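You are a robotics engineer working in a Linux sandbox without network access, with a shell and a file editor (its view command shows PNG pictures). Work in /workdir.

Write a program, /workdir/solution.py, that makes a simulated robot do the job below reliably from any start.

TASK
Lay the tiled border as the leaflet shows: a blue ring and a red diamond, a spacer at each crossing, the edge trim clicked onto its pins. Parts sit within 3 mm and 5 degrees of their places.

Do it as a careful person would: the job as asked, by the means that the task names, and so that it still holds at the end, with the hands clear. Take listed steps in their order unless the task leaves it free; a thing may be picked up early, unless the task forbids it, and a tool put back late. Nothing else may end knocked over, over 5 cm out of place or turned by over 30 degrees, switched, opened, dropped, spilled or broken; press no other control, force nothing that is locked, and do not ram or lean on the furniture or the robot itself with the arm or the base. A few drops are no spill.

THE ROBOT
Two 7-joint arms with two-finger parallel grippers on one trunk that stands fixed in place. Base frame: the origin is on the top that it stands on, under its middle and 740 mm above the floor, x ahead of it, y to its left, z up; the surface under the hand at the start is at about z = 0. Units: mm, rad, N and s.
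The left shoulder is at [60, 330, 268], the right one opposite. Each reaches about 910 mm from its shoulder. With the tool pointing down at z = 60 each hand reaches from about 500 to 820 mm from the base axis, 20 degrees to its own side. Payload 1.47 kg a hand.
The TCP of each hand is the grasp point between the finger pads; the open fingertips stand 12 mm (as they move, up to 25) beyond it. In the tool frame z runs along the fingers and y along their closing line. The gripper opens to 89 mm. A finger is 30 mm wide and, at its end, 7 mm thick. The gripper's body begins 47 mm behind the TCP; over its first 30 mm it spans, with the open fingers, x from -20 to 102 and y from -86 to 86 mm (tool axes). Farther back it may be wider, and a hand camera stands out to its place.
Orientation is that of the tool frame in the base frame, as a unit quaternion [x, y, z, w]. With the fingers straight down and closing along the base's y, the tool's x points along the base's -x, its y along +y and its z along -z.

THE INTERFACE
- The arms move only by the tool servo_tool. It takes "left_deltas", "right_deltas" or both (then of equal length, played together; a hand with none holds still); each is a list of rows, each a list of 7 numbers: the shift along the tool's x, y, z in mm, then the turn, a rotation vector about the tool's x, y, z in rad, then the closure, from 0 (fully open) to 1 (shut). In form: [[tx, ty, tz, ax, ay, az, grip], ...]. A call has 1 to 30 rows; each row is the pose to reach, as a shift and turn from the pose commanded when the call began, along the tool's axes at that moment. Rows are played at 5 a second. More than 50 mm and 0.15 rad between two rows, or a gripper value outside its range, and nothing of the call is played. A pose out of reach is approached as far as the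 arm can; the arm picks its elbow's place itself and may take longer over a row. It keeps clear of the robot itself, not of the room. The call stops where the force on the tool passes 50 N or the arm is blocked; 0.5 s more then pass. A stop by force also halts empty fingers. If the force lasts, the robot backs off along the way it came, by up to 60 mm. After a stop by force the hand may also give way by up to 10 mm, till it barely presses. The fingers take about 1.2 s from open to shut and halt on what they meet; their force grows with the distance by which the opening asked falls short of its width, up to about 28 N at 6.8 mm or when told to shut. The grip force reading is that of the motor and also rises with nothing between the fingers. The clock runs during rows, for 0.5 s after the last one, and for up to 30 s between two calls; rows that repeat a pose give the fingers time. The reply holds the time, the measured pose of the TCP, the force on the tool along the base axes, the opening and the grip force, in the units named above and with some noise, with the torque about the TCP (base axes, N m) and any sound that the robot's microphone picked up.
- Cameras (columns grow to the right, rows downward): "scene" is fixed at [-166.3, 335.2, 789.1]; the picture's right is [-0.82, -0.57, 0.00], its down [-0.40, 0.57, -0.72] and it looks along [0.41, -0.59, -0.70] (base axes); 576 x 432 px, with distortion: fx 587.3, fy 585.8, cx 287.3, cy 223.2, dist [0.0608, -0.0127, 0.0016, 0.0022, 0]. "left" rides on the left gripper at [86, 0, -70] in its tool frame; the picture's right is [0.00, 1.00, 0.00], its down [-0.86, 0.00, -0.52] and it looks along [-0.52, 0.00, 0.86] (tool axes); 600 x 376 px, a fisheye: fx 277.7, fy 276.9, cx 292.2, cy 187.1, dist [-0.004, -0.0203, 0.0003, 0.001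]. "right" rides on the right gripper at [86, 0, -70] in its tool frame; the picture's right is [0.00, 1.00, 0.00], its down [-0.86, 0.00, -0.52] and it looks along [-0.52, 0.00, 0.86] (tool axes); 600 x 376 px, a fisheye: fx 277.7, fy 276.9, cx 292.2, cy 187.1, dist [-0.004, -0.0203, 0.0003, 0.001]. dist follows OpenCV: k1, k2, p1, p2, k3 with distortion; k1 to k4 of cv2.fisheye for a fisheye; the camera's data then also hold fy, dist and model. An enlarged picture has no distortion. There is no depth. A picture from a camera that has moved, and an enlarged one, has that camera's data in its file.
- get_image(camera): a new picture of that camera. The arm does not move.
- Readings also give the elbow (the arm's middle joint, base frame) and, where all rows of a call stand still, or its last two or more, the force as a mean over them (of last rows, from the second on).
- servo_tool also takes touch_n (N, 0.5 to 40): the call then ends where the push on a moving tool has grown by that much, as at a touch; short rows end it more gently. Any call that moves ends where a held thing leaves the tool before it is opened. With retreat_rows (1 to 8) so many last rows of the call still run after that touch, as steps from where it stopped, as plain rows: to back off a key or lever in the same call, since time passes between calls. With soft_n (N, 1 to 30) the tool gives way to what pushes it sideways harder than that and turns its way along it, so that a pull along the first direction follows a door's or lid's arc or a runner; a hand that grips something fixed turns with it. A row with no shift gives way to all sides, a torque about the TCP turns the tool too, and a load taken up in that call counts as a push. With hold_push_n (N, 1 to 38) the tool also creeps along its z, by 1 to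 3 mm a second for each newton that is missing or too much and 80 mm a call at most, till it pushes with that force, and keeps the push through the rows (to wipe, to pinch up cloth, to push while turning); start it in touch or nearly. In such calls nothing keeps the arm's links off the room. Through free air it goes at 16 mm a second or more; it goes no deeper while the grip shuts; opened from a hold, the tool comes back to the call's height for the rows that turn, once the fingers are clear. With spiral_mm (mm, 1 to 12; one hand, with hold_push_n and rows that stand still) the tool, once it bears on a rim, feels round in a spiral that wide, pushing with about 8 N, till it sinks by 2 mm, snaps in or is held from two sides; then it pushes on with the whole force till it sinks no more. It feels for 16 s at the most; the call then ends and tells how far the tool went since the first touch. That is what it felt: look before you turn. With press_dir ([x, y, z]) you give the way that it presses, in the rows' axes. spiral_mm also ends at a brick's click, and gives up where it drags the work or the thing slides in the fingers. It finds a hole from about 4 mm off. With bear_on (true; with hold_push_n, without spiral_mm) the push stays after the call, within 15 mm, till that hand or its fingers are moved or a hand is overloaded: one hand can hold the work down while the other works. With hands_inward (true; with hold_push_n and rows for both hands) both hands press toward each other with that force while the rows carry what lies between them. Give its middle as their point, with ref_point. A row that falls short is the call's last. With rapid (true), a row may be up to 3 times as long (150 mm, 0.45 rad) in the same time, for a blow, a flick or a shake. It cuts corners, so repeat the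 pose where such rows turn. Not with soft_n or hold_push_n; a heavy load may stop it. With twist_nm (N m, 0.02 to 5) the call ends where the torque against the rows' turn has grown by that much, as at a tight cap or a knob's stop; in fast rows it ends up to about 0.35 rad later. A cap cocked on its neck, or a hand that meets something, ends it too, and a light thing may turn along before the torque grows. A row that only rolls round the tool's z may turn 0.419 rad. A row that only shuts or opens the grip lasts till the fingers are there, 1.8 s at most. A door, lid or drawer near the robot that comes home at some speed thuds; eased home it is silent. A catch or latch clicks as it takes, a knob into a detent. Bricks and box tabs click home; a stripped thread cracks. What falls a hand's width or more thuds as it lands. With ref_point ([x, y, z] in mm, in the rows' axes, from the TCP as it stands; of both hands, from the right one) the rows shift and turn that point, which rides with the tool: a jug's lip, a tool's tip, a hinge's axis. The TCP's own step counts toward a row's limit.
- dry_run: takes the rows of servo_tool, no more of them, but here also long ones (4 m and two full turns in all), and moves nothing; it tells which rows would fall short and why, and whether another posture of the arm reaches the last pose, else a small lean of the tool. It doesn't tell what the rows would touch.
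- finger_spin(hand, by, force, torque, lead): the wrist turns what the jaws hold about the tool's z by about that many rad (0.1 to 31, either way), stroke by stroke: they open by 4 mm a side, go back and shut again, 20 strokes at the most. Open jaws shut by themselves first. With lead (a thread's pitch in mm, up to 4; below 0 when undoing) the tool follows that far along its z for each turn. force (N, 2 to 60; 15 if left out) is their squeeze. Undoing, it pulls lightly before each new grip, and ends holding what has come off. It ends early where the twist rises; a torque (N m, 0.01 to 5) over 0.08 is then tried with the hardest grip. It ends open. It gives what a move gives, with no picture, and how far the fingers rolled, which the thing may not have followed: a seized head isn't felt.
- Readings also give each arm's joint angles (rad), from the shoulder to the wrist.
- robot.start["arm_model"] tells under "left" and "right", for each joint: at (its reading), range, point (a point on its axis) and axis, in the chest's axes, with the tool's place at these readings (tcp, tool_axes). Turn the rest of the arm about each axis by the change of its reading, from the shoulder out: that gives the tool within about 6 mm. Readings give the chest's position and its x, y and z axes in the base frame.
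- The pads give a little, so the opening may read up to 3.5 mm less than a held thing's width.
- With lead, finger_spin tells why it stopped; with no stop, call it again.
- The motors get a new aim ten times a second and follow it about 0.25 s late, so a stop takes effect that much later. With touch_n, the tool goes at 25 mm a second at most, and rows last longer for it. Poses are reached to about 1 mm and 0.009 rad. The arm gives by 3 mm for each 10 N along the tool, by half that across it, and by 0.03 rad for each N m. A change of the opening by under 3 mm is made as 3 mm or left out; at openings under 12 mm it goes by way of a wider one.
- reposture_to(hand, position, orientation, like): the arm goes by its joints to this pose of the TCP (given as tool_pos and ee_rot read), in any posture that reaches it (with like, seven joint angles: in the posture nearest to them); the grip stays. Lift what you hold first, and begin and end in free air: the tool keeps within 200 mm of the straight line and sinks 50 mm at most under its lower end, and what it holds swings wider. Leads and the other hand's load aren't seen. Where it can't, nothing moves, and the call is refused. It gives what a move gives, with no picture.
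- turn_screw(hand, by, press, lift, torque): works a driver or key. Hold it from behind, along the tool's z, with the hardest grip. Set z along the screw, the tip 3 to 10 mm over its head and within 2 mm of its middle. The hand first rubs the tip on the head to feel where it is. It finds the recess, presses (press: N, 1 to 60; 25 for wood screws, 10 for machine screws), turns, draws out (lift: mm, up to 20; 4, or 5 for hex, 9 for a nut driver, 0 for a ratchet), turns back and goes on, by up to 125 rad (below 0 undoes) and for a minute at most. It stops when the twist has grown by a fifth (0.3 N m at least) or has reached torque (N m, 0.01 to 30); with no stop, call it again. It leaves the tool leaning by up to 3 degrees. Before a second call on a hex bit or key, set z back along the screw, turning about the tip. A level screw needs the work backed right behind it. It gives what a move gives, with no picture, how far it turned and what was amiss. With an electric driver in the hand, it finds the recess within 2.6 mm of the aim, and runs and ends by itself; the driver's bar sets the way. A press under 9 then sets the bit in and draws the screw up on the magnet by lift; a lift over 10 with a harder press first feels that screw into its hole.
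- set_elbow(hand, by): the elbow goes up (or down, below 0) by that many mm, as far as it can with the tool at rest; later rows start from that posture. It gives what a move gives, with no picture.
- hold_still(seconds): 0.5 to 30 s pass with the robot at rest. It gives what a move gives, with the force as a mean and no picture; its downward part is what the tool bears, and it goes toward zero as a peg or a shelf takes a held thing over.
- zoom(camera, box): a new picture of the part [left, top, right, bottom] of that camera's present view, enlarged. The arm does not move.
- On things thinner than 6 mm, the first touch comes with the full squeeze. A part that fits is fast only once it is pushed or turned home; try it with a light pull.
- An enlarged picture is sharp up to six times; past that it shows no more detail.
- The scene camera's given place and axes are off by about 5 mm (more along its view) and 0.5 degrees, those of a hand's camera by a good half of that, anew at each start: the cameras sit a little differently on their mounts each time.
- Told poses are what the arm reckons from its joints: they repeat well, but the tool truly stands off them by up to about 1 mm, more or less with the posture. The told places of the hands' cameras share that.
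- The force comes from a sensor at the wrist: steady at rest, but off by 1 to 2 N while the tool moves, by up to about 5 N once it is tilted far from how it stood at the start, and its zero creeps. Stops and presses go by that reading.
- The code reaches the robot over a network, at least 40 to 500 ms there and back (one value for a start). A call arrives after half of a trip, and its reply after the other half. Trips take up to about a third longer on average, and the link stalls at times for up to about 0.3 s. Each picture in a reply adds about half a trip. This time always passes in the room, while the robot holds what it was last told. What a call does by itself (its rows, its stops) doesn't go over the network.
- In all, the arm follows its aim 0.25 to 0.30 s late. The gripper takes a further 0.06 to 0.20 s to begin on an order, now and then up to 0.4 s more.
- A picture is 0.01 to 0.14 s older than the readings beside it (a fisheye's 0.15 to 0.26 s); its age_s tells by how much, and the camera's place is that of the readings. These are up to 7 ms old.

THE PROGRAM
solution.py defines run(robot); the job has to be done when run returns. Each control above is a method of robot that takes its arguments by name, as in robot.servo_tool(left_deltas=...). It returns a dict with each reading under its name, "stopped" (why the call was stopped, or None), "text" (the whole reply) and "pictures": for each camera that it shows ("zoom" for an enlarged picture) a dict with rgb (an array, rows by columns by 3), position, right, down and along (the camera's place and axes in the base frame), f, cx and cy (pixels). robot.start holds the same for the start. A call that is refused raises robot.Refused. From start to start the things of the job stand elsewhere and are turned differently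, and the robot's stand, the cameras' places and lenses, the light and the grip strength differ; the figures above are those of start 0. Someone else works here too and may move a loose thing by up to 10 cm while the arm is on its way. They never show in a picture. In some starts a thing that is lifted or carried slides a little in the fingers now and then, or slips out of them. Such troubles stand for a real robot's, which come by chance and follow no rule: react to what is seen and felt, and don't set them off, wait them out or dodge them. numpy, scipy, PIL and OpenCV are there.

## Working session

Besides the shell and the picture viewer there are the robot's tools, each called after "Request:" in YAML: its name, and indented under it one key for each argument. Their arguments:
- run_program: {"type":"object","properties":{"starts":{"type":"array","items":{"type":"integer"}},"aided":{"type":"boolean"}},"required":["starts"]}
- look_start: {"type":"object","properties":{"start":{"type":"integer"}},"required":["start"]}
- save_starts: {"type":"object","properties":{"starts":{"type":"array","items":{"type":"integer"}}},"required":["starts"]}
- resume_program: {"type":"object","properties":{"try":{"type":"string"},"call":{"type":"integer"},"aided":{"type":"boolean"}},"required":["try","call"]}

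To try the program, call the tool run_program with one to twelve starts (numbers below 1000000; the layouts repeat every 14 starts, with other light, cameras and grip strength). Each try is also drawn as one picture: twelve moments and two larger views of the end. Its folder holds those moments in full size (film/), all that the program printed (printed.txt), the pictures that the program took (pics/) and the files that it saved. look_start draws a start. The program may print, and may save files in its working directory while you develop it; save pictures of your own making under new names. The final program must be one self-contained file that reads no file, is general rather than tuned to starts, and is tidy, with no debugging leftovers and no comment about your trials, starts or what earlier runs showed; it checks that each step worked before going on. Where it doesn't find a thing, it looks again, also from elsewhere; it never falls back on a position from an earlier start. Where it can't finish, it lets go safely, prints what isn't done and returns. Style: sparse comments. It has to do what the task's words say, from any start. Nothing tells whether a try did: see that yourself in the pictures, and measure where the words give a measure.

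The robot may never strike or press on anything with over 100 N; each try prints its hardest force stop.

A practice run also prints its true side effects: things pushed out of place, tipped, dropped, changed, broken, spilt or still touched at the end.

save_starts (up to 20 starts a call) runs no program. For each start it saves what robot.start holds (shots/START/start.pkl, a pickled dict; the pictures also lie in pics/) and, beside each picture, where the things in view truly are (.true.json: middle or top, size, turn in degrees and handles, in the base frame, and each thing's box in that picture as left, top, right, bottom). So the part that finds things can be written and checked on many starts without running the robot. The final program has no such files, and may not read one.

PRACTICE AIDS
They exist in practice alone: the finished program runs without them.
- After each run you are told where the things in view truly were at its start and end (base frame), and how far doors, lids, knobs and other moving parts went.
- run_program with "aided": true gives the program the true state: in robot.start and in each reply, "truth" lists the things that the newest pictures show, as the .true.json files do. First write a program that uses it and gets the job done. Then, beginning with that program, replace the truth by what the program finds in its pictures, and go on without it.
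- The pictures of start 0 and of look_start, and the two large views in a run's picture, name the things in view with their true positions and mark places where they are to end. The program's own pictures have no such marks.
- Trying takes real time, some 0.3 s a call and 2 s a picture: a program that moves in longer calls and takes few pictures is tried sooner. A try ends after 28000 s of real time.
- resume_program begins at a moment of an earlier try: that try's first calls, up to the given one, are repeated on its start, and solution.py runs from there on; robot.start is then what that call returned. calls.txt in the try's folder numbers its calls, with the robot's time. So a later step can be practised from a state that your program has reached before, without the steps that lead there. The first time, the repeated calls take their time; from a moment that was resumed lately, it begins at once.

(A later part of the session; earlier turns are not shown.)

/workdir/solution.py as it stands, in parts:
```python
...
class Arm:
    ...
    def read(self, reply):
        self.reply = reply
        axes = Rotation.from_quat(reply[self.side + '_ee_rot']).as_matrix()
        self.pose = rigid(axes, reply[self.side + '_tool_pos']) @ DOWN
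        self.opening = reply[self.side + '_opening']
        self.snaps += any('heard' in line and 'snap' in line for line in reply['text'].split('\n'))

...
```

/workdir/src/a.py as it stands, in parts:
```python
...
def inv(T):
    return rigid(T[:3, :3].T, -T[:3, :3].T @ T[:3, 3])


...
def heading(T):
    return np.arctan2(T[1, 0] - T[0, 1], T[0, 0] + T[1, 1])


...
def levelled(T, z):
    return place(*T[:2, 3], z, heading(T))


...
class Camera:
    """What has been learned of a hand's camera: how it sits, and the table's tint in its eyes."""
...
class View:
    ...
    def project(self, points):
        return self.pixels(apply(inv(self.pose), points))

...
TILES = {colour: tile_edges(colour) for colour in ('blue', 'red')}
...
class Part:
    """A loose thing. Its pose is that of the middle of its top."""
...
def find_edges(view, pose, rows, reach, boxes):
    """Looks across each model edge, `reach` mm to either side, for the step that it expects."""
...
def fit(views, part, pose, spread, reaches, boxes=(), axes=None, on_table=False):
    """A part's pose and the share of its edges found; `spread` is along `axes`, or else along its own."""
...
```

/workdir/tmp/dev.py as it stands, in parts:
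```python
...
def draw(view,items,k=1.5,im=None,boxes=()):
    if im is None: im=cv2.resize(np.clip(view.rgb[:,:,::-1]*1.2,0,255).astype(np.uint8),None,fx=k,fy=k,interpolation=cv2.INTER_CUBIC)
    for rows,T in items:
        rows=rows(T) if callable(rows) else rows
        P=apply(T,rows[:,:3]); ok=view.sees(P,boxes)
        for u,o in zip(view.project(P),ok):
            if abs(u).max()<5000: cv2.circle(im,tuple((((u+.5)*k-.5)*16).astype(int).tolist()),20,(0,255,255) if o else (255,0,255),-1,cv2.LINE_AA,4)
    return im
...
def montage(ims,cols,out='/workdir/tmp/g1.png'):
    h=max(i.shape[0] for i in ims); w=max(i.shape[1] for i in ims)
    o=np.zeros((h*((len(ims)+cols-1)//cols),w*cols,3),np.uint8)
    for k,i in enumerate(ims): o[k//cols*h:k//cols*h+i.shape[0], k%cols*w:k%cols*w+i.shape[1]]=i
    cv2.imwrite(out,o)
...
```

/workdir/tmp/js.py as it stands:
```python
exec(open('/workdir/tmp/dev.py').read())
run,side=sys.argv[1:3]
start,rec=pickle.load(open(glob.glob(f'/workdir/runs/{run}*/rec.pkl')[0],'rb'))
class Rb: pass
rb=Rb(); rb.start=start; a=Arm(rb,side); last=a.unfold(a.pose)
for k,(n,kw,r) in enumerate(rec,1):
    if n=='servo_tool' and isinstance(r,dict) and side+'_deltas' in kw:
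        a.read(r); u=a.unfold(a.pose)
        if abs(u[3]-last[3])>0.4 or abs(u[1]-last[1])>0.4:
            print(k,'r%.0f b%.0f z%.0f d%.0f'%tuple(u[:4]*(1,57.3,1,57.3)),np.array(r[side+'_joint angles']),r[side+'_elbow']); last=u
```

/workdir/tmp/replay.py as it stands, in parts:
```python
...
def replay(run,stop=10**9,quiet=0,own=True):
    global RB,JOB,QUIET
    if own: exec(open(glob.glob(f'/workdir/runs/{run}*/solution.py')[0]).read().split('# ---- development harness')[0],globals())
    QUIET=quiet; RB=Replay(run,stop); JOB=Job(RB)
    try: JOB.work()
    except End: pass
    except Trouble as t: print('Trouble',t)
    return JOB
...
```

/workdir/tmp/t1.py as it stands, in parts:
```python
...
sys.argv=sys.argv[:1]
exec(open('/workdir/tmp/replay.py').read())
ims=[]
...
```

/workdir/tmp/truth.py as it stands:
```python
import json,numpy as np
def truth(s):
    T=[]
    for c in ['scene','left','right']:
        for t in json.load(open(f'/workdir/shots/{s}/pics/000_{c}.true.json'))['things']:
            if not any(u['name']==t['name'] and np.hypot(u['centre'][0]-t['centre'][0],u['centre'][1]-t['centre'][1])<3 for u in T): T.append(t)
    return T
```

```bash
cd /workdir && python3 tmp/js.py 017_start37 right | head -60 | cut -c1-120; python3 - <<'E'
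import pickle,numpy as np
s,rec=pickle.load(open('/workdir/runs/017_start37/rec.pkl','rb'))
print(s['arm_model']['right'])
for k,(n,kw,r) in enumerate(rec,1):
    if n=='set_elbow' and k<345: print(k,kw,r[kw['hand']+'_tool_pos'],r[kw['hand']+'_joint angles'],r[kw['hand']+'_elbow'],r['text'].split('\n')[-1][:150] if k==340 else '')
print(rec[339][2]['text'][-700:])
E
```

```text
1 r314 b-59 z280 d149 [-0.69 -0.59 -0.27  2.4  -0.15  1.32  0.69] [-42.0, -262.8, 540.1]
19 r250 b-16 z250 d106 [-0.43 -0.82  0.12  2.64  0.09  1.32  1.19] [-100.0, -248.9, 506.1]
21 r260 b0 z250 d180 [ 0.06 -0.77 -0.04  2.62 -0.04  1.3   0.04] [-107.1, -342.0, 514.1]
23 r240 b0 z250 d270 [ 0.46 -0.92 -0.34  2.65 -0.27  1.39 -1.27] [-113.8, -435.8, 485.1]
27 r264 b22 z174 d158 [ 0.27 -0.69  0.11  2.79  0.08  1.04  0.32] [-83.1, -363.9, 527.1]
29 r265 b22 z175 d68 [-0.07 -0.75  0.44  2.77  0.33  1.1   1.67] [-102.9, -295.0, 513.8]
32 r365 b50 z102 d130 [ 0.28 -0.16  0.6   2.59  0.13  0.7   0.78] [48.1, -302.9, 563.8]
38 r271 b4 z65 d86 [-0.2  -0.37  0.32  2.93  0.21  0.57  1.51] [5.2, -302.0, 559.2]
53 r415 b-20 z68 d111 [-0.46  0.1   0.12  2.44 -0.07  0.59  1.27] [135.0, -359.8, 554.0]
62 r377 b-22 z249 d247 [-0.18 -0.33 -0.19  2.31 -0.07  1.16 -1.12] [12.0, -331.0, 562.0]
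65 r263 b22 z174 d248 [ 0.21 -0.71  0.17  2.79  0.12  1.05 -1.28] [-88.9, -354.0, 524.2]
67 r263 b22 z174 d91 [-0.38 -0.9   0.7   2.76  0.56  1.21  1.06] [-117.0, -224.0, 482.0]
68 r264 b22 z174 d68 [-0.47 -0.96  0.77  2.75  0.64  1.26  1.4 ] [-118.0, -198.8, 467.9]
71 r377 b33 z166 d213 [-0.06 -0.28  0.61  2.47  0.2   0.92 -0.74] [23.0, -298.0, 561.9]
72 r455 b40 z103 d315 [ 0.14  0.16  0.56  2.27 -0.13  0.74 -2.25] [146.1, -289.0, 550.0]
78 r336 b34 z67 d162 [ 0.14 -0.14  0.47  2.71  0.11  0.56  0.24] [62.0, -306.1, 565.2]
91 r258 b-21 z104 d51 [-0.68 -0.58  0.36  2.92  0.27  0.79  2.05] [-21.9, -240.0, 540.1]
100 r272 b4 z65 d86 [-0.29 -0.37  0.42  2.92  0.28  0.59  1.45] [7.9, -291.9, 559.1]
112 r350 b-30 z103 d265 [-0.16 -0.19 -0.37  2.63 -0.1   0.7  -1.4 ] [49.0, -346.9, 564.9]
119 r306 b19 z158 d87 [-0.17 -0.53  0.49  2.69  0.3   0.96  1.38] [-42.0, -287.0, 543.9]
133 r427 b41 z120 d198 [ 0.13  0.03  0.58  2.34 -0.02  0.78 -0.31] [109.0, -295.1, 559.8]
134 r533 b54 z103 d311 [ 0.2   0.51  0.82  1.93 -0.46  0.91 -1.97] [222.9, -257.0, 506.1]
145 r432 b38 z160 d277 [-0.15 -0.06  0.82  2.29  0.05  0.89 -1.73] [84.8, -295.2, 562.9]
148 r433 b38 z250 d142 [-0.52 -0.32  1.08  2.12  0.3   1.2   0.43] [25.2, -256.0, 554.0]
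152 r476 b45 z178 d285 [-0.47  0.28  1.33  2.09 -0.32  1.01 -1.6 ] [166.0, -327.1, 545.9]
168 r372 b29 z160 d151 [-0.68 -0.55  1.11  2.47  0.58  1.02  0.04] [-14.0, -210.0, 530.0]
171 r313 b-59 z280 d149 [-1.43 -0.6   0.31  2.41  0.18  1.32  0.35] [58.1, -203.9, 538.0]
187 r263 b22 z174 d67 [-0.7  -1.18  0.92  2.72  0.83  1.45  1.21] [-110.9, -130.9, 408.0]
190 r264 b22 z176 d225 [-0.15 -0.79  0.5   2.77  0.39  1.12 -1.11] [-108.9, -280.0, 507.9]
191 r264 b22 z175 d248 [-0.06 -0.76  0.42  2.78  0.32  1.09 -1.46] [-103.9, -299.1, 514.0]
213 r422 b59 z103 d111 [-0.67 -0.37  1.68  2.37  0.53  0.81  0.81] [5.1, -220.0, 539.0]
220 r306 b43 z68 d285 [-1.27  0.58  1.9   2.77 -0.83  0.77 -1.24] [150.0, -454.0, 523.0]
221 r283 b39 z64 d320 [-1.36  0.73  1.89  2.83 -0.98  0.87 -1.75] [145.8, -500.1, 496.0]
234 r337 b-9 z103 d297 [-2.02  0.8   1.84  2.62 -0.92  1.03 -1.35] [19.0, -533.0, 481.9]
241 r228 b5 z65 d175 [-2.56  0.65  2.46  3.05 -0.62  0.73  0.5 ] [-42.1, -437.9, 526.0]
253 r421 b-21 z103 d112 [-2.47 -0.07  2.1   2.4   0.08  0.71  1.12] [123.9, -337.1, 558.8]
259 r253 b9 z68 d214 [-2.24  0.63  2.22  2.95 -0.75  0.76 -0.07] [2.1, -471.1, 524.1]
260 r223 b22 z65 d249 [-2.31  0.67  2.51  3.07 -0.59  0.73 -0.81] [-17.0, -459.8, 525.0]
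281 r185 b-43 z100 d166 [-2.92  1.    2.03  2.83 -0.68  1.38  0.82] [-156.9, -428.0, 447.0]
438 r221 b-10 z250 d109 [-2.56  1.12  2.63  2.67 -0.46  1.53  1.78] [-129.0, -485.1, 438.0]
440 r240 b7 z250 d182 [-1.98  1.19  2.47  2.6  -0.61  1.62  0.68] [-13.0, -579.0, 415.2]
442 r220 b8 z250 d271 [-1.62  1.54  2.45  2.6  -0.76  1.94 -0.56] [79.0, -622.9, 317.1]
444 r298 b-48 z275 d170 [-2.55  1.26  2.31  2.37 -0.8   1.8   1.06] [-140.9, -512.0, 391.0]
466 r403 b-52 z250 d136 [-2.62  0.76  2.02  2.18 -0.69  1.4   1.35] [-75.9, -464.0, 496.0]
468 r268 b-21 z249 d105 [-2.62  0.97  2.5   2.57 -0.52  1.46  1.85] [-113.0, -465.1, 468.9]
470 r272 b-5 z249 d180 [-2.11  1.12  2.38  2.53 -0.67  1.59  0.73] [-36.0, -559.9, 431.0]
472 r252 b-6 z249 d270 [-1.8   1.48  2.37  2.53 -0.83  1.91 -0.57] [29.9, -618.8, 333.1]
474 r309 b-55 z277 d160 [-2.69  1.18  2.29  2.35 -0.78  1.74  1.18] [-155.0, -477.9, 411.0]
498 r250 b-16 z250 d106 [-2.61  1.02  2.56  2.61 -0.49  1.48  1.82] [-120.0, -469.9, 459.9]
500 r260 b-0 z250 d180 [-2.06  1.14  2.42  2.56 -0.65  1.59  0.71] [-27.0, -566.9, 426.0]
502 r240 b-0 z250 d270 [-1.72  1.5   2.4   2.56 -0.8   1.92 -0.56] [50.1, -620.9, 327.9]
504 r304 b-52 z276 d165 [-2.63  1.21  2.3   2.36 -0.79  1.76  1.1 ] [-150.1, -491.0, 403.8]
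528 r221 b-10 z250 d109 [-2.55  1.12  2.63  2.67 -0.46  1.54  1.79] [-127.9, -488.0, 436.0]
530 r239 b7 z249 d182 [-1.96  1.21  2.47  2.61 -0.62  1.64  0.7 ] [-8.8, -582.0, 410.9]
532 r219 b8 z249 d271 [-1.59  1.56  2.45  2.6  -0.77  1.97 -0.54] [87.9, -623.0, 312.0]
534 r298 b-48 z275 d170 [-2.53  1.28  2.31  2.37 -0.82  1.82  1.08] [-139.0, -518.0, 384.9]
{'at': [-0.88977, -0.83846, 0.3557, 2.61311, 0.27018, 1.34565, 2.43631], 'range': [[-3.05433, 3.05433], [-2.02458, 2.05949], [-3.05433, 3.05433], [-0.05236, 3.15905], [-3.05433, 3.05433], [-1.65806, 3.10669], [-3.05433, 3.05433]], 'point': [[60.0, -330.0, 0.0], [60.0, -330.0, 0.0], [-77.2, -160.7, 195.9], [-42.3, -174.8, 232.5], [237.3, -387.2, 227.9], [237.3, -387.2, 227.9], [294.9, -436.4, 130.7]], 'axis': [[0.0, 0.0, 1.0], [0.7769, 0.6296, 0.0], [-0.4682, 0.5777, 0.6686], [0.5816, 0.7711, -0.259], [0.7397, -0.6338, -0.226], [0.6509, 0.7592, 0.0011], [-0.0014, 0.0026, -1.0]], 'slides': [False, False, False, False, False, False, False], 'tcp': [294.7, -436.0, -19.1], 'tool_axes': [[-1.0, 0.0034, 0.0014], [0.0034, 1.0, 0.0026], [-0.0014, 0.0026, -1.0]]}
154 {'hand': 'right', 'by': 200} [395.9, 13.3, 103.0] [-0.08, 0.335, 0.909, 2.157, -0.361, 0.81, -1.836] [190.0, -298.9, 533.9] 
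214 {'hand': 'right', 'by': 200} [278.2, 31.5, 103.5] [-0.77, -0.187, 1.792, 2.381, 0.276, 0.74, 0.995] [49.0, -248.0, 554.0] 
235 {'hand': 'right', 'by': 200} [391.6, -383.5, 103.1] [-2.615, 0.309, 2.424, 2.684, -0.298, 0.712, -1.819] [33.2, -386.2, 559.0] 
283 {'hand': 'right', 'by': 200} [193.5, -454.6, 99.7] [-3.049, 0.838, 2.166, 2.857, -0.553, 1.279, 0.695] [-132.8, -392.1, 486.1] 
302 {'hand': 'right', 'by': 200} [212.5, -476.0, 98.8] [-3.058, 0.878, 2.173, 2.876, -0.663, 1.189, 0.752] [-142.1, -390.0, 478.0] 
321 {'hand': 'right', 'by': 200} [212.0, -474.6, 98.7] [-3.06, 0.883, 2.182, 2.883, -0.667, 1.19, 0.761] [-143.2, -390.0, 477.0] 
340 {'hand': 'right', 'by': 200} [212.7, -475.7, 98.7] [-3.058, 0.883, 2.175, 2.88, -0.668, 1.189, 0.754] [-142.9, -391.0, 477.0] chest axes: [[1.0, 0.0, 0.0], [0.0, 1.0, 0.0], [0.0, 0.0, 1.0]]
.003, 0.0]
left_ft_force: [0.0, -0.1, -0.8]
left_wrist_torque: [0.03, -0.01, 0.04]
left_opening: 56.3
left_grip_force: 0.1
left_joint angles: [-0.117, -0.744, 0.278, 2.346, 0.183, 1.525, -1.492]
left_elbow: [-99.1, 296.9, 517.9]
right_tool_pos: [212.7, -475.7, 98.7]
right_ee_rot: [0.876, -0.472, -0.087, -0.047]
right_ft_force: [-0.5, -0.1, 0.5]
right_wrist_torque: [0.0, -0.09, -0.02]
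right_opening: 59.2
right_grip_force: 0.0
right_joint angles: [-3.058, 0.883, 2.175, 2.88, -0.668, 1.189, 0.754]
right_elbow: [-142.9, -391.0, 477.0]
right hand out of reach, approached as far as the arm can: row 1
chest position: [0.0, -0.0, 268.0]
chest axes: [[1.0, 0.0, 0.0], [0.0, 1.0, 0.0], [0.0, 0.0, 1.0]]
```

```bash
cd /workdir && cat > tmp/t4.py <<'E'
import sys
runs=sys.argv[1:]; sys.argv=sys.argv[:1]
exec(open('/workdir/tmp/replay.py').read())
import builtins
OUT=[]
for rn in runs:
    exec(open(glob.glob(f'/workdir/runs/{rn}*/solution.py')[0]).read().split('# ---- development harness')[0],globals())
    def keep(*a): pass
    _bf=best_fit
    def best_fit(views,part,guesses,*a,**o):
        r=_bf(views,part,guesses,*a,**o)
        if o.get('axes') is not None and part.kind!='spacer':
            v=views[0]
            OUT.append(dict(run=rn,k=RB.k,kind=part.kind,p=dict(v.lens,rgb=cv2.imencode('.png',v.rgb)[1]),hand=v.hand,op=v.opening,cam=dict(v.camera.__dict__),shift=v.shift,guess=guesses[0],axes=o['axes'],old=r[0],nom=JOB.carrying.__dict__.setdefault('g0',JOB.carrying.grip)))
        return r
    replay(rn,10**9,10**9,own=False)
pickle.dump(OUT,open('/workdir/tmp/held_%s.pkl'%runs[0],'wb')); print(len(OUT))
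E
(python3 tmp/t4.py 016_start29 016_start30 016_start31 016_start32 017_start33 017_start34 017_start35 | tail -1) & (python3 tmp/t4.py 017_start36 017_start37 017_start38 017_start39 017_start40 017_start41 | tail -1); wait
```

```text
105
125
```

```bash
cd /workdir && cat > tmp/t5.py <<'E'
exec(open('/workdir/tmp/dev.py').read())
D=[d for f in glob.glob('/workdir/tmp/held_*.pkl') for d in pickle.load(open(f,'rb'))]
R={}
for d in D:
    c=Camera(); c.__dict__.update(d['cam']); v=View(dict(d['p'],rgb=cv2.imdecode(d['p']['rgb'],1)),d['hand'],d['op'],c); v.shift=d['shift']
    hand=d['axes']; nom=hand@inv(d['nom']); part=Part(d['kind'],nom)
    def rel(p): 
        m=inv(hand)@p@d['nom']; return [*m[:3,3]+0, np.degrees(heading(m)),np.degrees(np.arcsin(m[0,2]))]
    def rel(p):
        m=inv(hand)@p; n=inv(hand)@nom; r=m@inv(n); return [*(m[:3,3]-n[:3,3]),np.degrees(heading(r)),np.degrees(np.arcsin(r[0,2]))]
    R.setdefault('old',[]).append(rel(d['old'])+[1])
    for name,margin,sp in (('m-3.5',-3.5,(3, 0.7, 0.8, 0.005, 0.06, .01)),('tight',-3.5,(3, 0.7, 0.4, 0.005, 0.06, .01))):
        c.margin=margin
        p,s=fit([v],part,nom,sp,(3,2,1,.5,.5),axes=hand)
        R.setdefault(name,[]).append(rel(p)+[s])
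K=np.array([d['kind'] for d in D])
for name,r in R.items():
    r=np.array(r)
    for kind in ('blue','red','trim'):
        q=r[K==kind]; print(name,kind,len(q),'mean',q.mean(0),'sd',q.std(0),'minz %.1f maxz %.1f'%(q[:,2].min(),q[:,2].max()),'mins %.2f'%q[:,5].min())
r=np.array(R['m-3.5']); o=np.array(R['old'])
for d,q,p in zip(D,r,o):
    if abs(q[2])>1.5 or abs(q[4])>2 or q[5]<.8 or abs(p[2])>2.7: print(d['run'],d['k'],d['kind'],q,p)
E
python3 tmp/t5.py
```

```text
old blue 107 mean [ 0.31 -0.13 -0.33 -0.18  0.01  1.  ] sd [1.29 0.86 0.71 0.37 0.42 0.  ] minz -3.9 maxz 0.7 mins 1.00
old red 110 mean [ 0.56 -0.03 -1.14 -0.08 -0.23  1.  ] sd [1.3  0.75 0.86 0.32 0.96 0.  ] minz -3.6 maxz 0.4 mins 1.00
old trim 13 mean [ 1.15  0.13 -0.43  0.01 -0.12  1.  ] sd [0.84 0.76 0.23 0.17 0.41 0.  ] minz -0.7 maxz -0.0 mins 1.00
m-3.5 blue 107 mean [ 0.64 -0.14 -0.63 -0.15 -0.22  0.94] sd [1.42 0.78 0.43 0.29 0.55 0.07] minz -1.6 maxz 0.3 mins 0.53
m-3.5 red 110 mean [ 0.38 -0.06 -0.9  -0.04 -0.11  0.92] sd [1.25 0.71 0.53 0.21 0.66 0.08] minz -2.7 maxz 0.1 mins 0.60
m-3.5 trim 13 mean [ 1.09  0.14 -0.51  0.   -0.03  0.94] sd [0.8  0.76 0.3  0.16 0.37 0.04] minz -1.0 maxz -0.0 mins 0.85
tight blue 107 mean [ 0.32 -0.13 -0.27 -0.17  0.03  0.91] sd [1.43 0.82 0.21 0.3  0.4  0.1 ] minz -1.0 maxz 0.1 mins 0.28
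tight red 110 mean [-0.09 -0.05 -0.41 -0.02  0.2   0.88] sd [1.36 0.71 0.24 0.22 0.73 0.1 ] minz -0.9 maxz 0.1 mins 0.62
tight trim 13 mean [ 0.93  0.14 -0.25  0.    0.08  0.94] sd [0.83 0.76 0.16 0.16 0.42 0.04] minz -0.5 maxz -0.0 mins 0.85
017_start37 39 red [-1.51 -0.54  0.12 -0.09  0.33  0.8 ] [ 1.16 -0.3  -2.78 -0.75 -1.34  1.  ]
017_start37 43 red [-0.45 -0.5  -1.23 -0.29 -0.37  0.95] [ 1.18  0.05 -2.98 -0.87 -1.38  1.  ]
017_start37 47 red [-1.19 -0.31  0.03 -0.22  0.36  0.8 ] [ 1.52 -0.02 -2.9  -1.1  -1.39  1.  ]
017_start37 80 blue [ 0.68  0.38 -1.05 -0.47  0.35  0.77] [-0.36  0.6  -0.15 -0.83  0.69  1.  ]
017_start37 201 red [ 0.67  0.23 -1.8  -0.03 -0.25  0.88] [ 0.67  0.23 -1.8  -0.03 -0.25  1.  ]
017_start37 204 red [ 0.61 -0.01 -1.67 -0.06 -0.52  0.97] [ 0.96 -0.06 -2.07  0.02 -0.83  1.  ]
017_start37 242 red [-1.3   0.55 -2.69 -0.38  5.38  0.83] [-1.47  0.58 -2.53 -0.35  5.45  1.  ]
017_start37 245 red [-1.91 -0.63 -0.22 -0.47  1.48  0.6 ] [-0.88  0.5  -3.2  -0.43  5.21  1.  ]
017_start37 261 red [ 1.08  0.17 -0.62  0.01 -0.56  0.79] [ 1.08  0.17 -0.62  0.01 -0.56  1.  ]
017_start39 98 red [ 0.1   0.26 -1.05 -0.35  0.35  0.71] [ 2.03  0.35 -3.03  0.16 -0.71  1.  ]
017_start39 102 red [ 0.73  0.15 -0.75 -0.29  0.39  0.71] [ 3.05  0.05 -3.27  0.35 -1.1   1.  ]
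017_start39 106 red [ 0.3  -0.05 -0.89 -0.24  0.45  0.75] [ 2.75 -0.19 -3.6   0.56 -1.18  1.  ]
017_start39 196 blue [ 1.3  -1.07 -1.6  -0.06 -0.88  0.84] [ 0.25 -1.27 -0.61  0.03 -0.04  1.  ]
017_start39 278 blue [ 1.03 -1.4  -1.55  0.02 -1.14  0.87] [-0.21 -1.63 -0.43  0.04  0.2   1.  ]
017_start39 298 red [ 2.37  0.55 -1.69 -0.15 -0.06  0.9 ] [ 1.39  0.85 -0.72 -0.21  0.56  1.  ]
017_start40 212 red [-0.97 -0.66  0.01  0.36  0.61  0.78] [ 1.97 -0.49 -3.27 -0.53 -1.53  1.  ]
017_start40 215 red [ 0.18 -1.12 -1.34  0.05 -0.33  0.99] [ 1.88 -0.69 -3.36 -0.63 -1.89  1.  ]
017_start41 193 blue [ 1.08 -1.45 -1.51 -0.09 -0.32  1.  ] [ 0.69 -1.6  -1.16  0.09 -0.1   1.  ]
016_start29 114 red [-0.91 -0.03 -2.43  0.39 -0.66  0.89] [-0.91 -0.03 -2.43  0.39 -0.66  1.  ]
016_start29 117 red [-1.1  -0.37 -2.66  0.3  -0.53  1.  ] [-0.93 -0.43 -2.85  0.42 -0.71  1.  ]
016_start31 42 red [ 1.3  -0.26 -1.53 -0.11 -0.42  0.99] [ 1.42 -0.24 -1.67 -0.2  -0.53  1.  ]
017_start33 154 blue [-4.72 -0.29 -1.56 -0.38 -0.81  0.74] [-2.8  -0.27 -3.87  0.11 -2.46  1.  ]
017_start33 157 blue [-3.67  0.72 -1.19  0.01 -4.87  0.53] [-2.65 -0.25 -3.89  0.32 -1.94  1.  ]
017_start33 173 red [ 0.13 -0.3  -0.63 -0.24 -1.83  0.71] [ 1.78 -0.89 -2.83 -0.01 -3.53  1.  ]
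017_start35 107 blue [-0.52  1.48  0.08  0.27 -0.27  0.79] [-0.6   1.49  0.16  0.34 -0.18  1.  ]
017_start35 174 red [-0.07  1.51 -1.55  0.23  0.25  0.74] [-1.47  1.82 -0.59  0.12  0.06  1.  ]
017_start35 177 red [-0.66  1.64 -1.54  0.05 -0.15  1.  ] [-1.34  1.91 -1.14 -0.09 -0.34  1.  ]
```

```bash
cd /workdir && cat > tmp/t6.py <<'E'
exec(open('/workdir/tmp/dev.py').read())
D=[d for f in glob.glob('/workdir/tmp/held_*.pkl') for d in pickle.load(open(f,'rb'))]
ims=[]
for rn,k in (('37',39),('39',98),('33',154),('29',114),('35',174),('33',173)):
    d=[d for d in D if d['run'].endswith(rn) and d['k']==k][0]
    c=Camera(); c.__dict__.update(d['cam']); v=View(dict(d['p'],rgb=cv2.imdecode(d['p']['rgb'],1)),d['hand'],d['op'],c); v.shift=d['shift']
    hand=d['axes']; nom=hand@inv(d['nom']); part=Part(d['kind'],nom); c.margin=-3.5
    p,s=fit([v],part,nom,(3, 0.7, 0.8, 0.005, 0.06, .01),(3,2,1,.5,.5),axes=hand)
    im=draw(v,[(TILES[d['kind']],p)],2.2)
    rows,normal,uv,st=find_edges(v,p,TILES[d['kind']],1.5,())
    for u,t in zip(uv,st): cv2.circle(im,tuple((((u+.5)*2.2-.5)*16).astype(int).tolist()),24,(0,255,0) if t>.3 else (0,0,0),-1,cv2.LINE_AA,4)
    u=(v.project(p[:3,3][None])[0]*2.2).astype(int); x0,y0=max(u[0]-300,0),max(u[1]-260,0)
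    ims.append(im[y0:y0+440,x0:x0+600].copy()); cv2.putText(ims[-1],f'{rn}:{k} {s:.2f}',(5,20),0,.7,(255,255,255),2)
montage(ims,3)
E
python3 tmp/t6.py
```

```text
(no output)
```

View /workdir/tmp/g1.png

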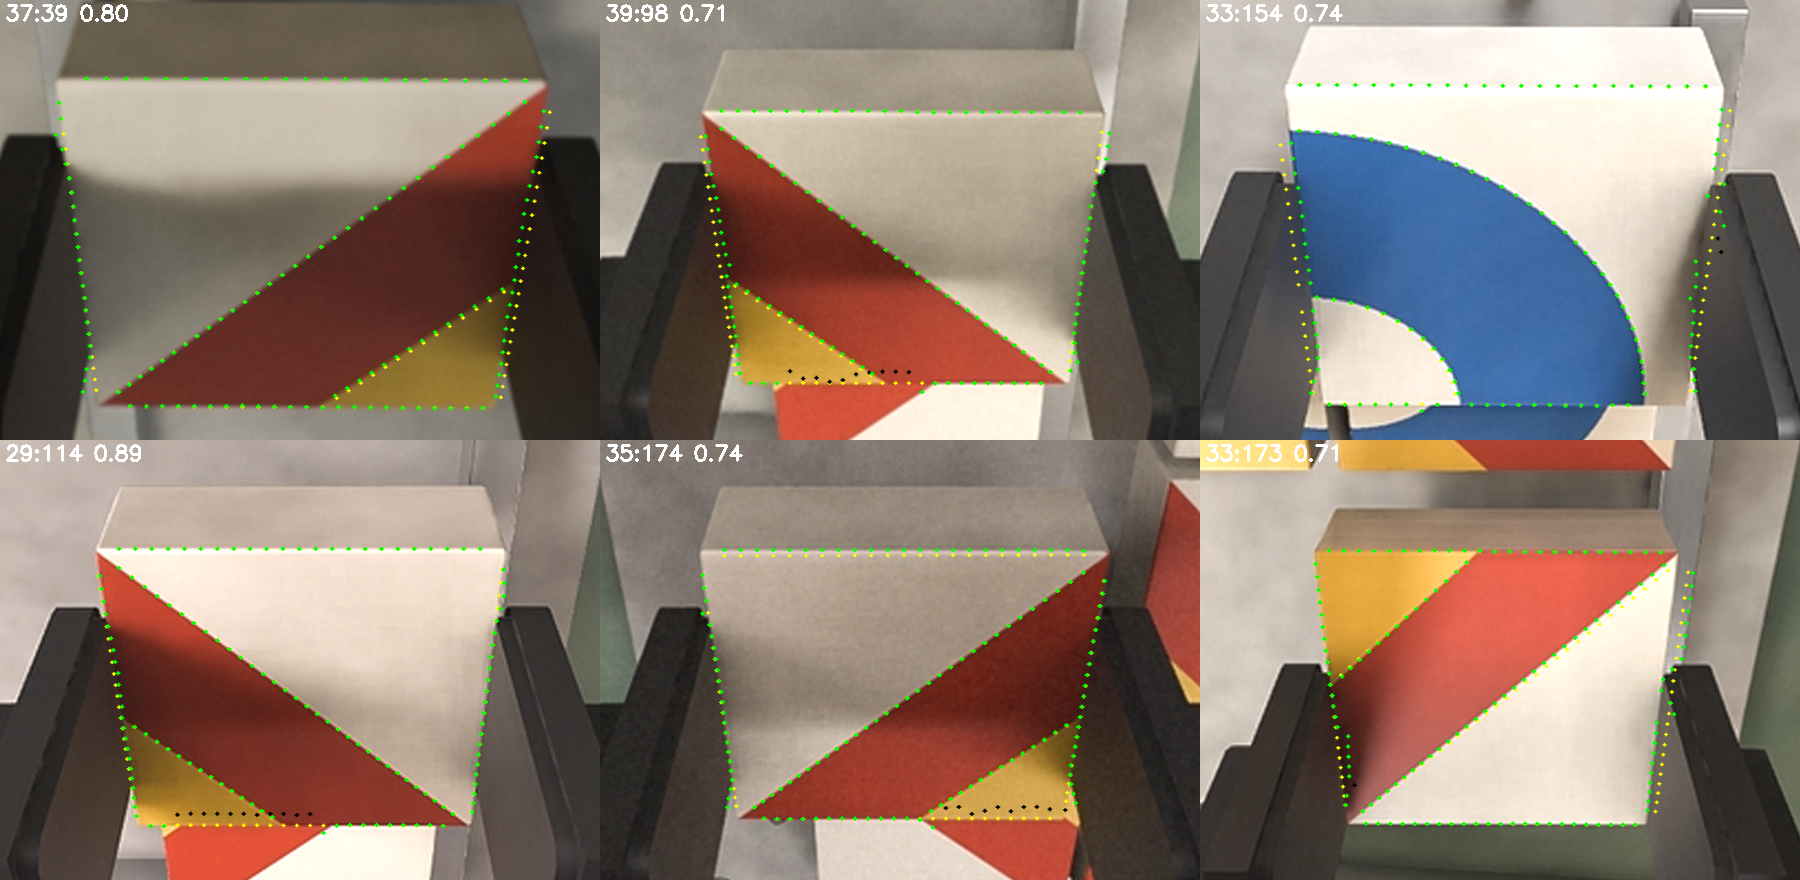

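```bash
cd /workdir && grep -E "board|plan|held|down|tile \(" runs/017_start39/log.txt | head -42 | cut -c1-175; awk '$1>=97 && $1<=107' runs/017_start39/log.txt | grep study; python3 - <<'E'
import pickle,numpy as np,glob,re
for rn in ('017_start39','017_start37'):
    s,rec=pickle.load(open(f'/workdir/runs/{rn}/rec.pkl','rb'))
    for l in open(f'/workdir/runs/{rn}/log.txt'):
        if ' down ' in l:
            k=int(l.split()[0]); n,kw,r=rec[k-1]; sd='left' if 'left_deltas' in kw else 'right'
            if k<215: print(rn,l.strip(),r[sd+'_tool_pos'],r[sd+'_ft_force'],r[sd+'_wrist_torque'])
E
```

```text
 15 board left [304.96 -230.62 0.00 y-0.03 l0.0] [ 0.95 -0.5   0.39  0.21  0.16  0.03]
 31 board right [305.92 -230.74 0.00 y-0.20 l0.0] [ 1.71  0.65 -3.81  0.32  0.15  0.03]
 32 plan right red [273.40 -10.47 16.00 y160.58 l0.0] pick [273.40 -10.47 33.14 y160.58 l0.0] -> (0, 0) [332.49 -310.74 28.00 y89.80 l0.0]
 40   held [26.54 -79.53 47.98 y89.95 l0.3] 0.99 slid [1.01 -0.25 -0.62 y-0.24 l0.4]
 42   down 20.6 of 20.0
 43   held [26.99 -79.15 27.98 y89.82 l0.4] 0.97 slid [-0.26 -0.11 0.65 y-0.14 l0.3]
 49   tile (0, 0) off [ 0.04 -0.15] -0.02 1.00
 50 plan right blue [396.60 -33.07 16.00 y-20.35 l0.0] pick [396.60 -33.07 33.14 y-20.35 l0.0] -> (0, 3) [333.05 -150.94 28.00 y179.80 l0.0]
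 60   held [29.55 78.15 47.89 y179.49 l0.3] 0.87 slid [-1.23 1.27 -0.04 y-0.90 l0.4]
 62   down 20.0 of 19.9
 63   held [25.67 79.57 28.01 y179.98 l0.0] 0.98 slid [0.38 0.12 -0.57 y-0.01 l0.4]
 70   tile (0, 3) off [0.01 0.03] -0.38 0.92
 71 plan right red [269.91 -457.46 16.00 y-4.12 l0.0] pick [269.91 -457.46 33.14 y85.88 l0.0] -> (0, 1) [332.68 -257.49 28.00 y179.80 l0.0]
 78   cut right [320.60 -369.40 68.60 y175.64 l0.3] aim [333.95 -287.18 68.14 y-114.19 l0.0] [-0.1, 0.0, 0.2] stopped in row 12 (right hand): the held thing left the tool; the
 88 plan right red [407.12 64.18 16.00 y-98.85 l0.0] pick [407.12 64.18 33.14 y-8.85 l0.0] -> (0, 1) [332.68 -257.49 28.00 y179.80 l0.0]
 98   held [26.17 -29.01 45.34 y-179.76 l0.7] 0.86 slid [1.82 0.29 -3.03 y0.16 l0.7]
100   down 12.3 of 17.3
102   held [25.86 -26.95 47.28 y-179.73 l1.2] 0.78 slid [0.89 -0.36 -0.26 y0.19 l0.4]
104   down 14.5 of 19.3
106   held [25.87 -27.18 49.12 y-179.85 l1.2] 0.76 slid [-0.33 -0.29 -0.34 y0.21 l0.1]
108   down 15.4 of 21.1
109 TROUBLE a tile does not go down 
129 plan right blue [275.64 83.86 16.00 y90.18 l0.0] pick [275.64 83.86 33.14 y90.18 l0.0] -> (0, 2) [332.87 -204.19 28.00 y89.80 l0.0]
138   held [26.76 25.66 47.72 y89.55 l0.5] 0.82 slid [-1.51 0.08 -0.85 y-0.54 l0.5]
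140   down 19.1 of 19.7
141   held [25.91 27.21 27.99 y90.33 l0.3] 1.00 slid [0.94 -0.58 -0.41 y0.20 l0.4]
146   tile (0, 2) off [-0.08  0.13] -0.14 1.00
147 plan right red [417.94 -381.39 16.00 y-129.13 l0.0] pick [417.94 -381.39 33.14 y-39.13 l0.0] -> (0, 1) [332.68 -257.49 28.00 y179.80 l0.0]
156   held [26.29 -26.58 47.32 y-179.59 l0.2] 0.88 slid [0.93 0.10 -1.18 y0.04 l0.4]
158   down 19.7 of 19.3
159   held [26.56 -26.47 27.99 y179.94 l0.8] 1.00 slid [-0.43 0.25 0.42 y0.24 l0.3]
165   tile (0, 1) off [-0.15  0.05] -0.41 0.90
166 plan right red [400.12 -466.99 16.00 y88.95 l0.0] pick [400.12 -466.99 33.14 y-91.05 l0.0] -> (1, 0) [278.74 -310.55 28.00 y-0.20 l0.0]
174   held [-26.03 -80.65 47.21 y-0.14 l0.4] 0.98 slid [-1.21 1.27 -1.31 y-0.15 l0.3]
176   down 19.0 of 19.2
177   held [-26.94 -79.10 27.99 y0.12 l0.3] 0.98 slid [0.05 -0.03 0.03 y0.02 l0.0]
184   tile (1, 0) off [-0.12  0.38] -0.04 1.00
185 plan right blue [325.38 -542.13 16.00 y-100.98 l0.0] pick [325.38 -542.13 33.14 y-10.98 l0.0] -> (1, 3) [279.30 -150.75 28.00 y-90.20 l0.0]
196   held [-26.47 78.48 46.67 y-89.64 l0.2] 0.78 slid [0.24 -1.29 -0.61 y0.03 l0.1]
198   down 19.3 of 18.7
199   held [-27.52 79.29 27.99 y-90.15 l0.3] 0.96 slid [0.00 -0.39 0.01 y-0.04 l0.2]
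219 plan right blue [270.11 -56.64 16.00 y-90.72 l0.0] pick [270.11 -56.64 33.14 y-0.72 l0.0] -> (1, 3) [279.30 -150.75 28.00 y-90.20 l0.0]
 98    study [-0.33 -0.11  0.41] 0.89/114 1.00/59 0.83/60
102    study [-0.28  0.2   0.19] 0.89/115 1.00/64 0.83/60
106    study [-0.16  0.08  0.26] 0.90/101 1.00/56 0.85/59
017_start39 42   down 20.6 of 20.0 [332.4, -310.8, 44.5] [-0.3, 0.1, 1.2] [0.02, 0.09, 0.02]
017_start39 62   down 20.0 of 19.9 [330.1, -150.0, 45.1] [-0.3, -0.1, 1.0] [0.04, 0.01, 0.01]
017_start39 100   down 12.3 of 17.3 [332.0, -255.0, 52.8] [0.2, -0.1, -0.7] [0.0, 0.07, 0.0]
017_start39 104   down 14.5 of 19.3 [331.9, -254.9, 52.6] [-0.1, -0.1, -0.7] [0.0, 0.04, 0.0]
017_start39 108   down 15.4 of 21.1 [332.2, -254.6, 53.7] [0.4, 0.0, -0.6] [0.0, 0.06, 0.0]
017_start39 109 TROUBLE a tile does not go down [332.0, -254.3, 70.5] [0.4, 0.0, -0.6] [0.01, 0.05, 0.01]
017_start39 140   down 19.1 of 19.7 [331.4, -202.8, 46.0] [0.5, -0.2, 0.3] [0.03, 0.06, 0.01]
017_start39 158   down 19.7 of 19.3 [331.9, -257.5, 45.4] [0.3, 0.1, 0.3] [0.04, 0.03, 0.0]
017_start39 176   down 19.0 of 19.2 [277.5, -308.5, 46.1] [0.1, 0.0, 0.6] [0.02, 0.04, 0.0]
017_start39 198   down 19.3 of 18.7 [277.9, -150.2, 45.8] [0.4, -0.2, 0.6] [-0.01, 0.03, 0.01]
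017_start37 41   down 12.1 of 17.7 [330.9, -311.3, 53.0] [-0.2, 0.0, 0.8] [-0.07, 0.01, 0.0]
017_start37 45   down 15.0 of 19.6 [331.3, -311.5, 52.2] [-0.8, 0.0, 1.0] [-0.1, 0.02, -0.01]
017_start37 49   down 16.9 of 21.9 [331.6, -310.9, 52.3] [-0.7, -0.1, 0.9] [-0.05, -0.06, -0.01]
017_start37 50 TROUBLE a tile does not go down [331.4, -310.8, 71.2] [-0.2, 0.3, -0.6] [-0.04, -0.03, 0.0]
017_start37 82   down 20.2 of 19.4 [331.8, -151.4, 44.9] [-0.2, -0.1, 0.8] [-0.01, 0.01, 0.02]
017_start37 103   down 18.6 of 18.9 [331.1, -307.9, 46.5] [-0.1, 0.0, 0.4] [0.0, -0.08, 0.0]
017_start37 123   down 19.6 of 19.9 [331.4, -203.8, 45.5] [-0.5, -0.2, 0.5] [-0.01, -0.07, 0.0]
017_start37 203   down 19.3 of 18.5 [331.0, -257.3, 45.8] [-0.4, 0.2, 2.0] [0.06, 0.02, 0.0]
```

```bash
cd /workdir && cat > tmp/t7.py <<'E'
exec(open('/workdir/tmp/dev.py').read())
D=[d for f in glob.glob('/workdir/tmp/held_*.pkl') for d in pickle.load(open(f,'rb'))]
def view(d):
    c=Camera(); c.__dict__.update(d['cam']); c.margin=-3.5; v=View(dict(d['p'],rgb=cv2.imdecode(d['p']['rgb'],1)),d['hand'],d['op'],c); v.shift=d['shift']; return v
R={}; N=[]
for a,b in zip(D,D[1:]):
    if a['run']!=b['run'] or b['k']-a['k']!=3 or a['kind']=='trim' or abs(b['guess'][2,3]-28)>5: continue
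    part=Part(a['kind'],None); vb=view(b); va=view(a)
    p,s=fit([vb],part,levelled(b['old'],28),(3, 0.7, 0.08, 0.005, 0.06, .01),(3,2,1.5,1,.5,.5),axes=b['axes'])
    ref=inv(b['axes'])@p; N.append((a['run'],a['k'],a['kind'],s))
    nom=a['axes']@inv(a['nom'])
    def rel(p): m=inv(a['axes'])@p; return [*(m[:3,3]-ref[:3,3]),np.degrees(np.arcsin((m@inv(ref))[0,2]))]
    R.setdefault('old',[]).append(rel(a['old'])+[1])
    for z in (0.3,0.8,2):
        p,s=fit([va],part,nom,(3, 0.7, z, 0.005, 0.06, .01),(4,3,2,1.5,1,.5,.5),axes=a['axes'])
        R.setdefault(z,[]).append(rel(p)+[s])
for name,r in R.items():
    r=np.array(r); print(name,len(r),'mean',r.mean(0),'sd',r.std(0),'worst x',np.sort(abs(r[:,0]))[-5:],'share',np.sort(r[:,4])[:4])
for n,a,b,c in zip(N,R['old'],R[0.8],R[2]):
    if max(abs(a[0]),abs(b[0]),abs(c[0]))>1.5: print(n[:3],round(n[3],2),np.array(a),np.array(b),np.array(c))
E
python3 tmp/t7.py
```

```text
old 102 mean [ 0.15  0.1  -0.23 -0.06  1.  ] sd [0.58 0.24 0.58 0.34 0.  ] worst x [1.04 1.31 1.38 1.81 2.17] share [1. 1. 1. 1.]
0.3 102 mean [-0.23  0.08  0.17  0.19  0.85] sd [0.71 0.25 0.72 0.44 0.08] worst x [1.65 1.71 1.89 2.75 3.32] share [0.62 0.66 0.69 0.69]
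0.8 102 mean [ 0.36  0.08 -0.42 -0.19  0.9 ] sd [0.56 0.25 0.59 0.37 0.06] worst x [1.24 1.33 1.71 1.81 2.24] share [0.73 0.77 0.77 0.78]
2 102 mean [ 0.65  0.07 -0.71 -0.33  0.9 ] sd [0.5  0.25 0.52 0.4  0.07] worst x [1.48 1.59 1.79 1.82 1.83] share [0.72 0.72 0.73 0.74]
('017_start38', 118, 'blue') 0.89 [ 0.88  0.16 -0.74 -0.47  1.  ] [ 1.71  0.39 -1.46 -1.14  0.88] [ 1.79  0.4  -1.54 -1.18  0.88]
('017_start38', 140, 'red') 0.86 [ 1.31  0.04 -1.46 -0.25  1.  ] [ 1.33  0.04 -1.48 -0.28  0.9 ] [ 1.82 -0.05 -1.7   0.27  0.72]
('017_start40', 212, 'red') 0.99 [ 1.81  0.62 -1.98 -1.07  1.  ] [-1.13  0.44  1.29  1.05  0.78] [-1.12  0.44  1.29  1.05  0.78]
('016_start29', 158, 'red') 0.93 [ 0.93  0.27 -1.11 -0.89  1.  ] [ 0.34  0.15 -0.42 -0.43  0.91] [ 1.59  0.24 -1.81 -1.33  0.86]
('017_start33', 154, 'blue') 0.85 [-0.29  0.    0.2  -0.38  1.  ] [-2.24 -0.07  2.53  1.27  0.73] [-0.17  0.02  0.07 -0.45  0.78]
('017_start35', 76, 'red') 0.92 [ 2.17 -0.24 -1.87 -0.88  1.  ] [ 1.81  0.03 -1.21  0.08  0.77] [ 1.83  0.03 -1.23  0.08  0.77]
```

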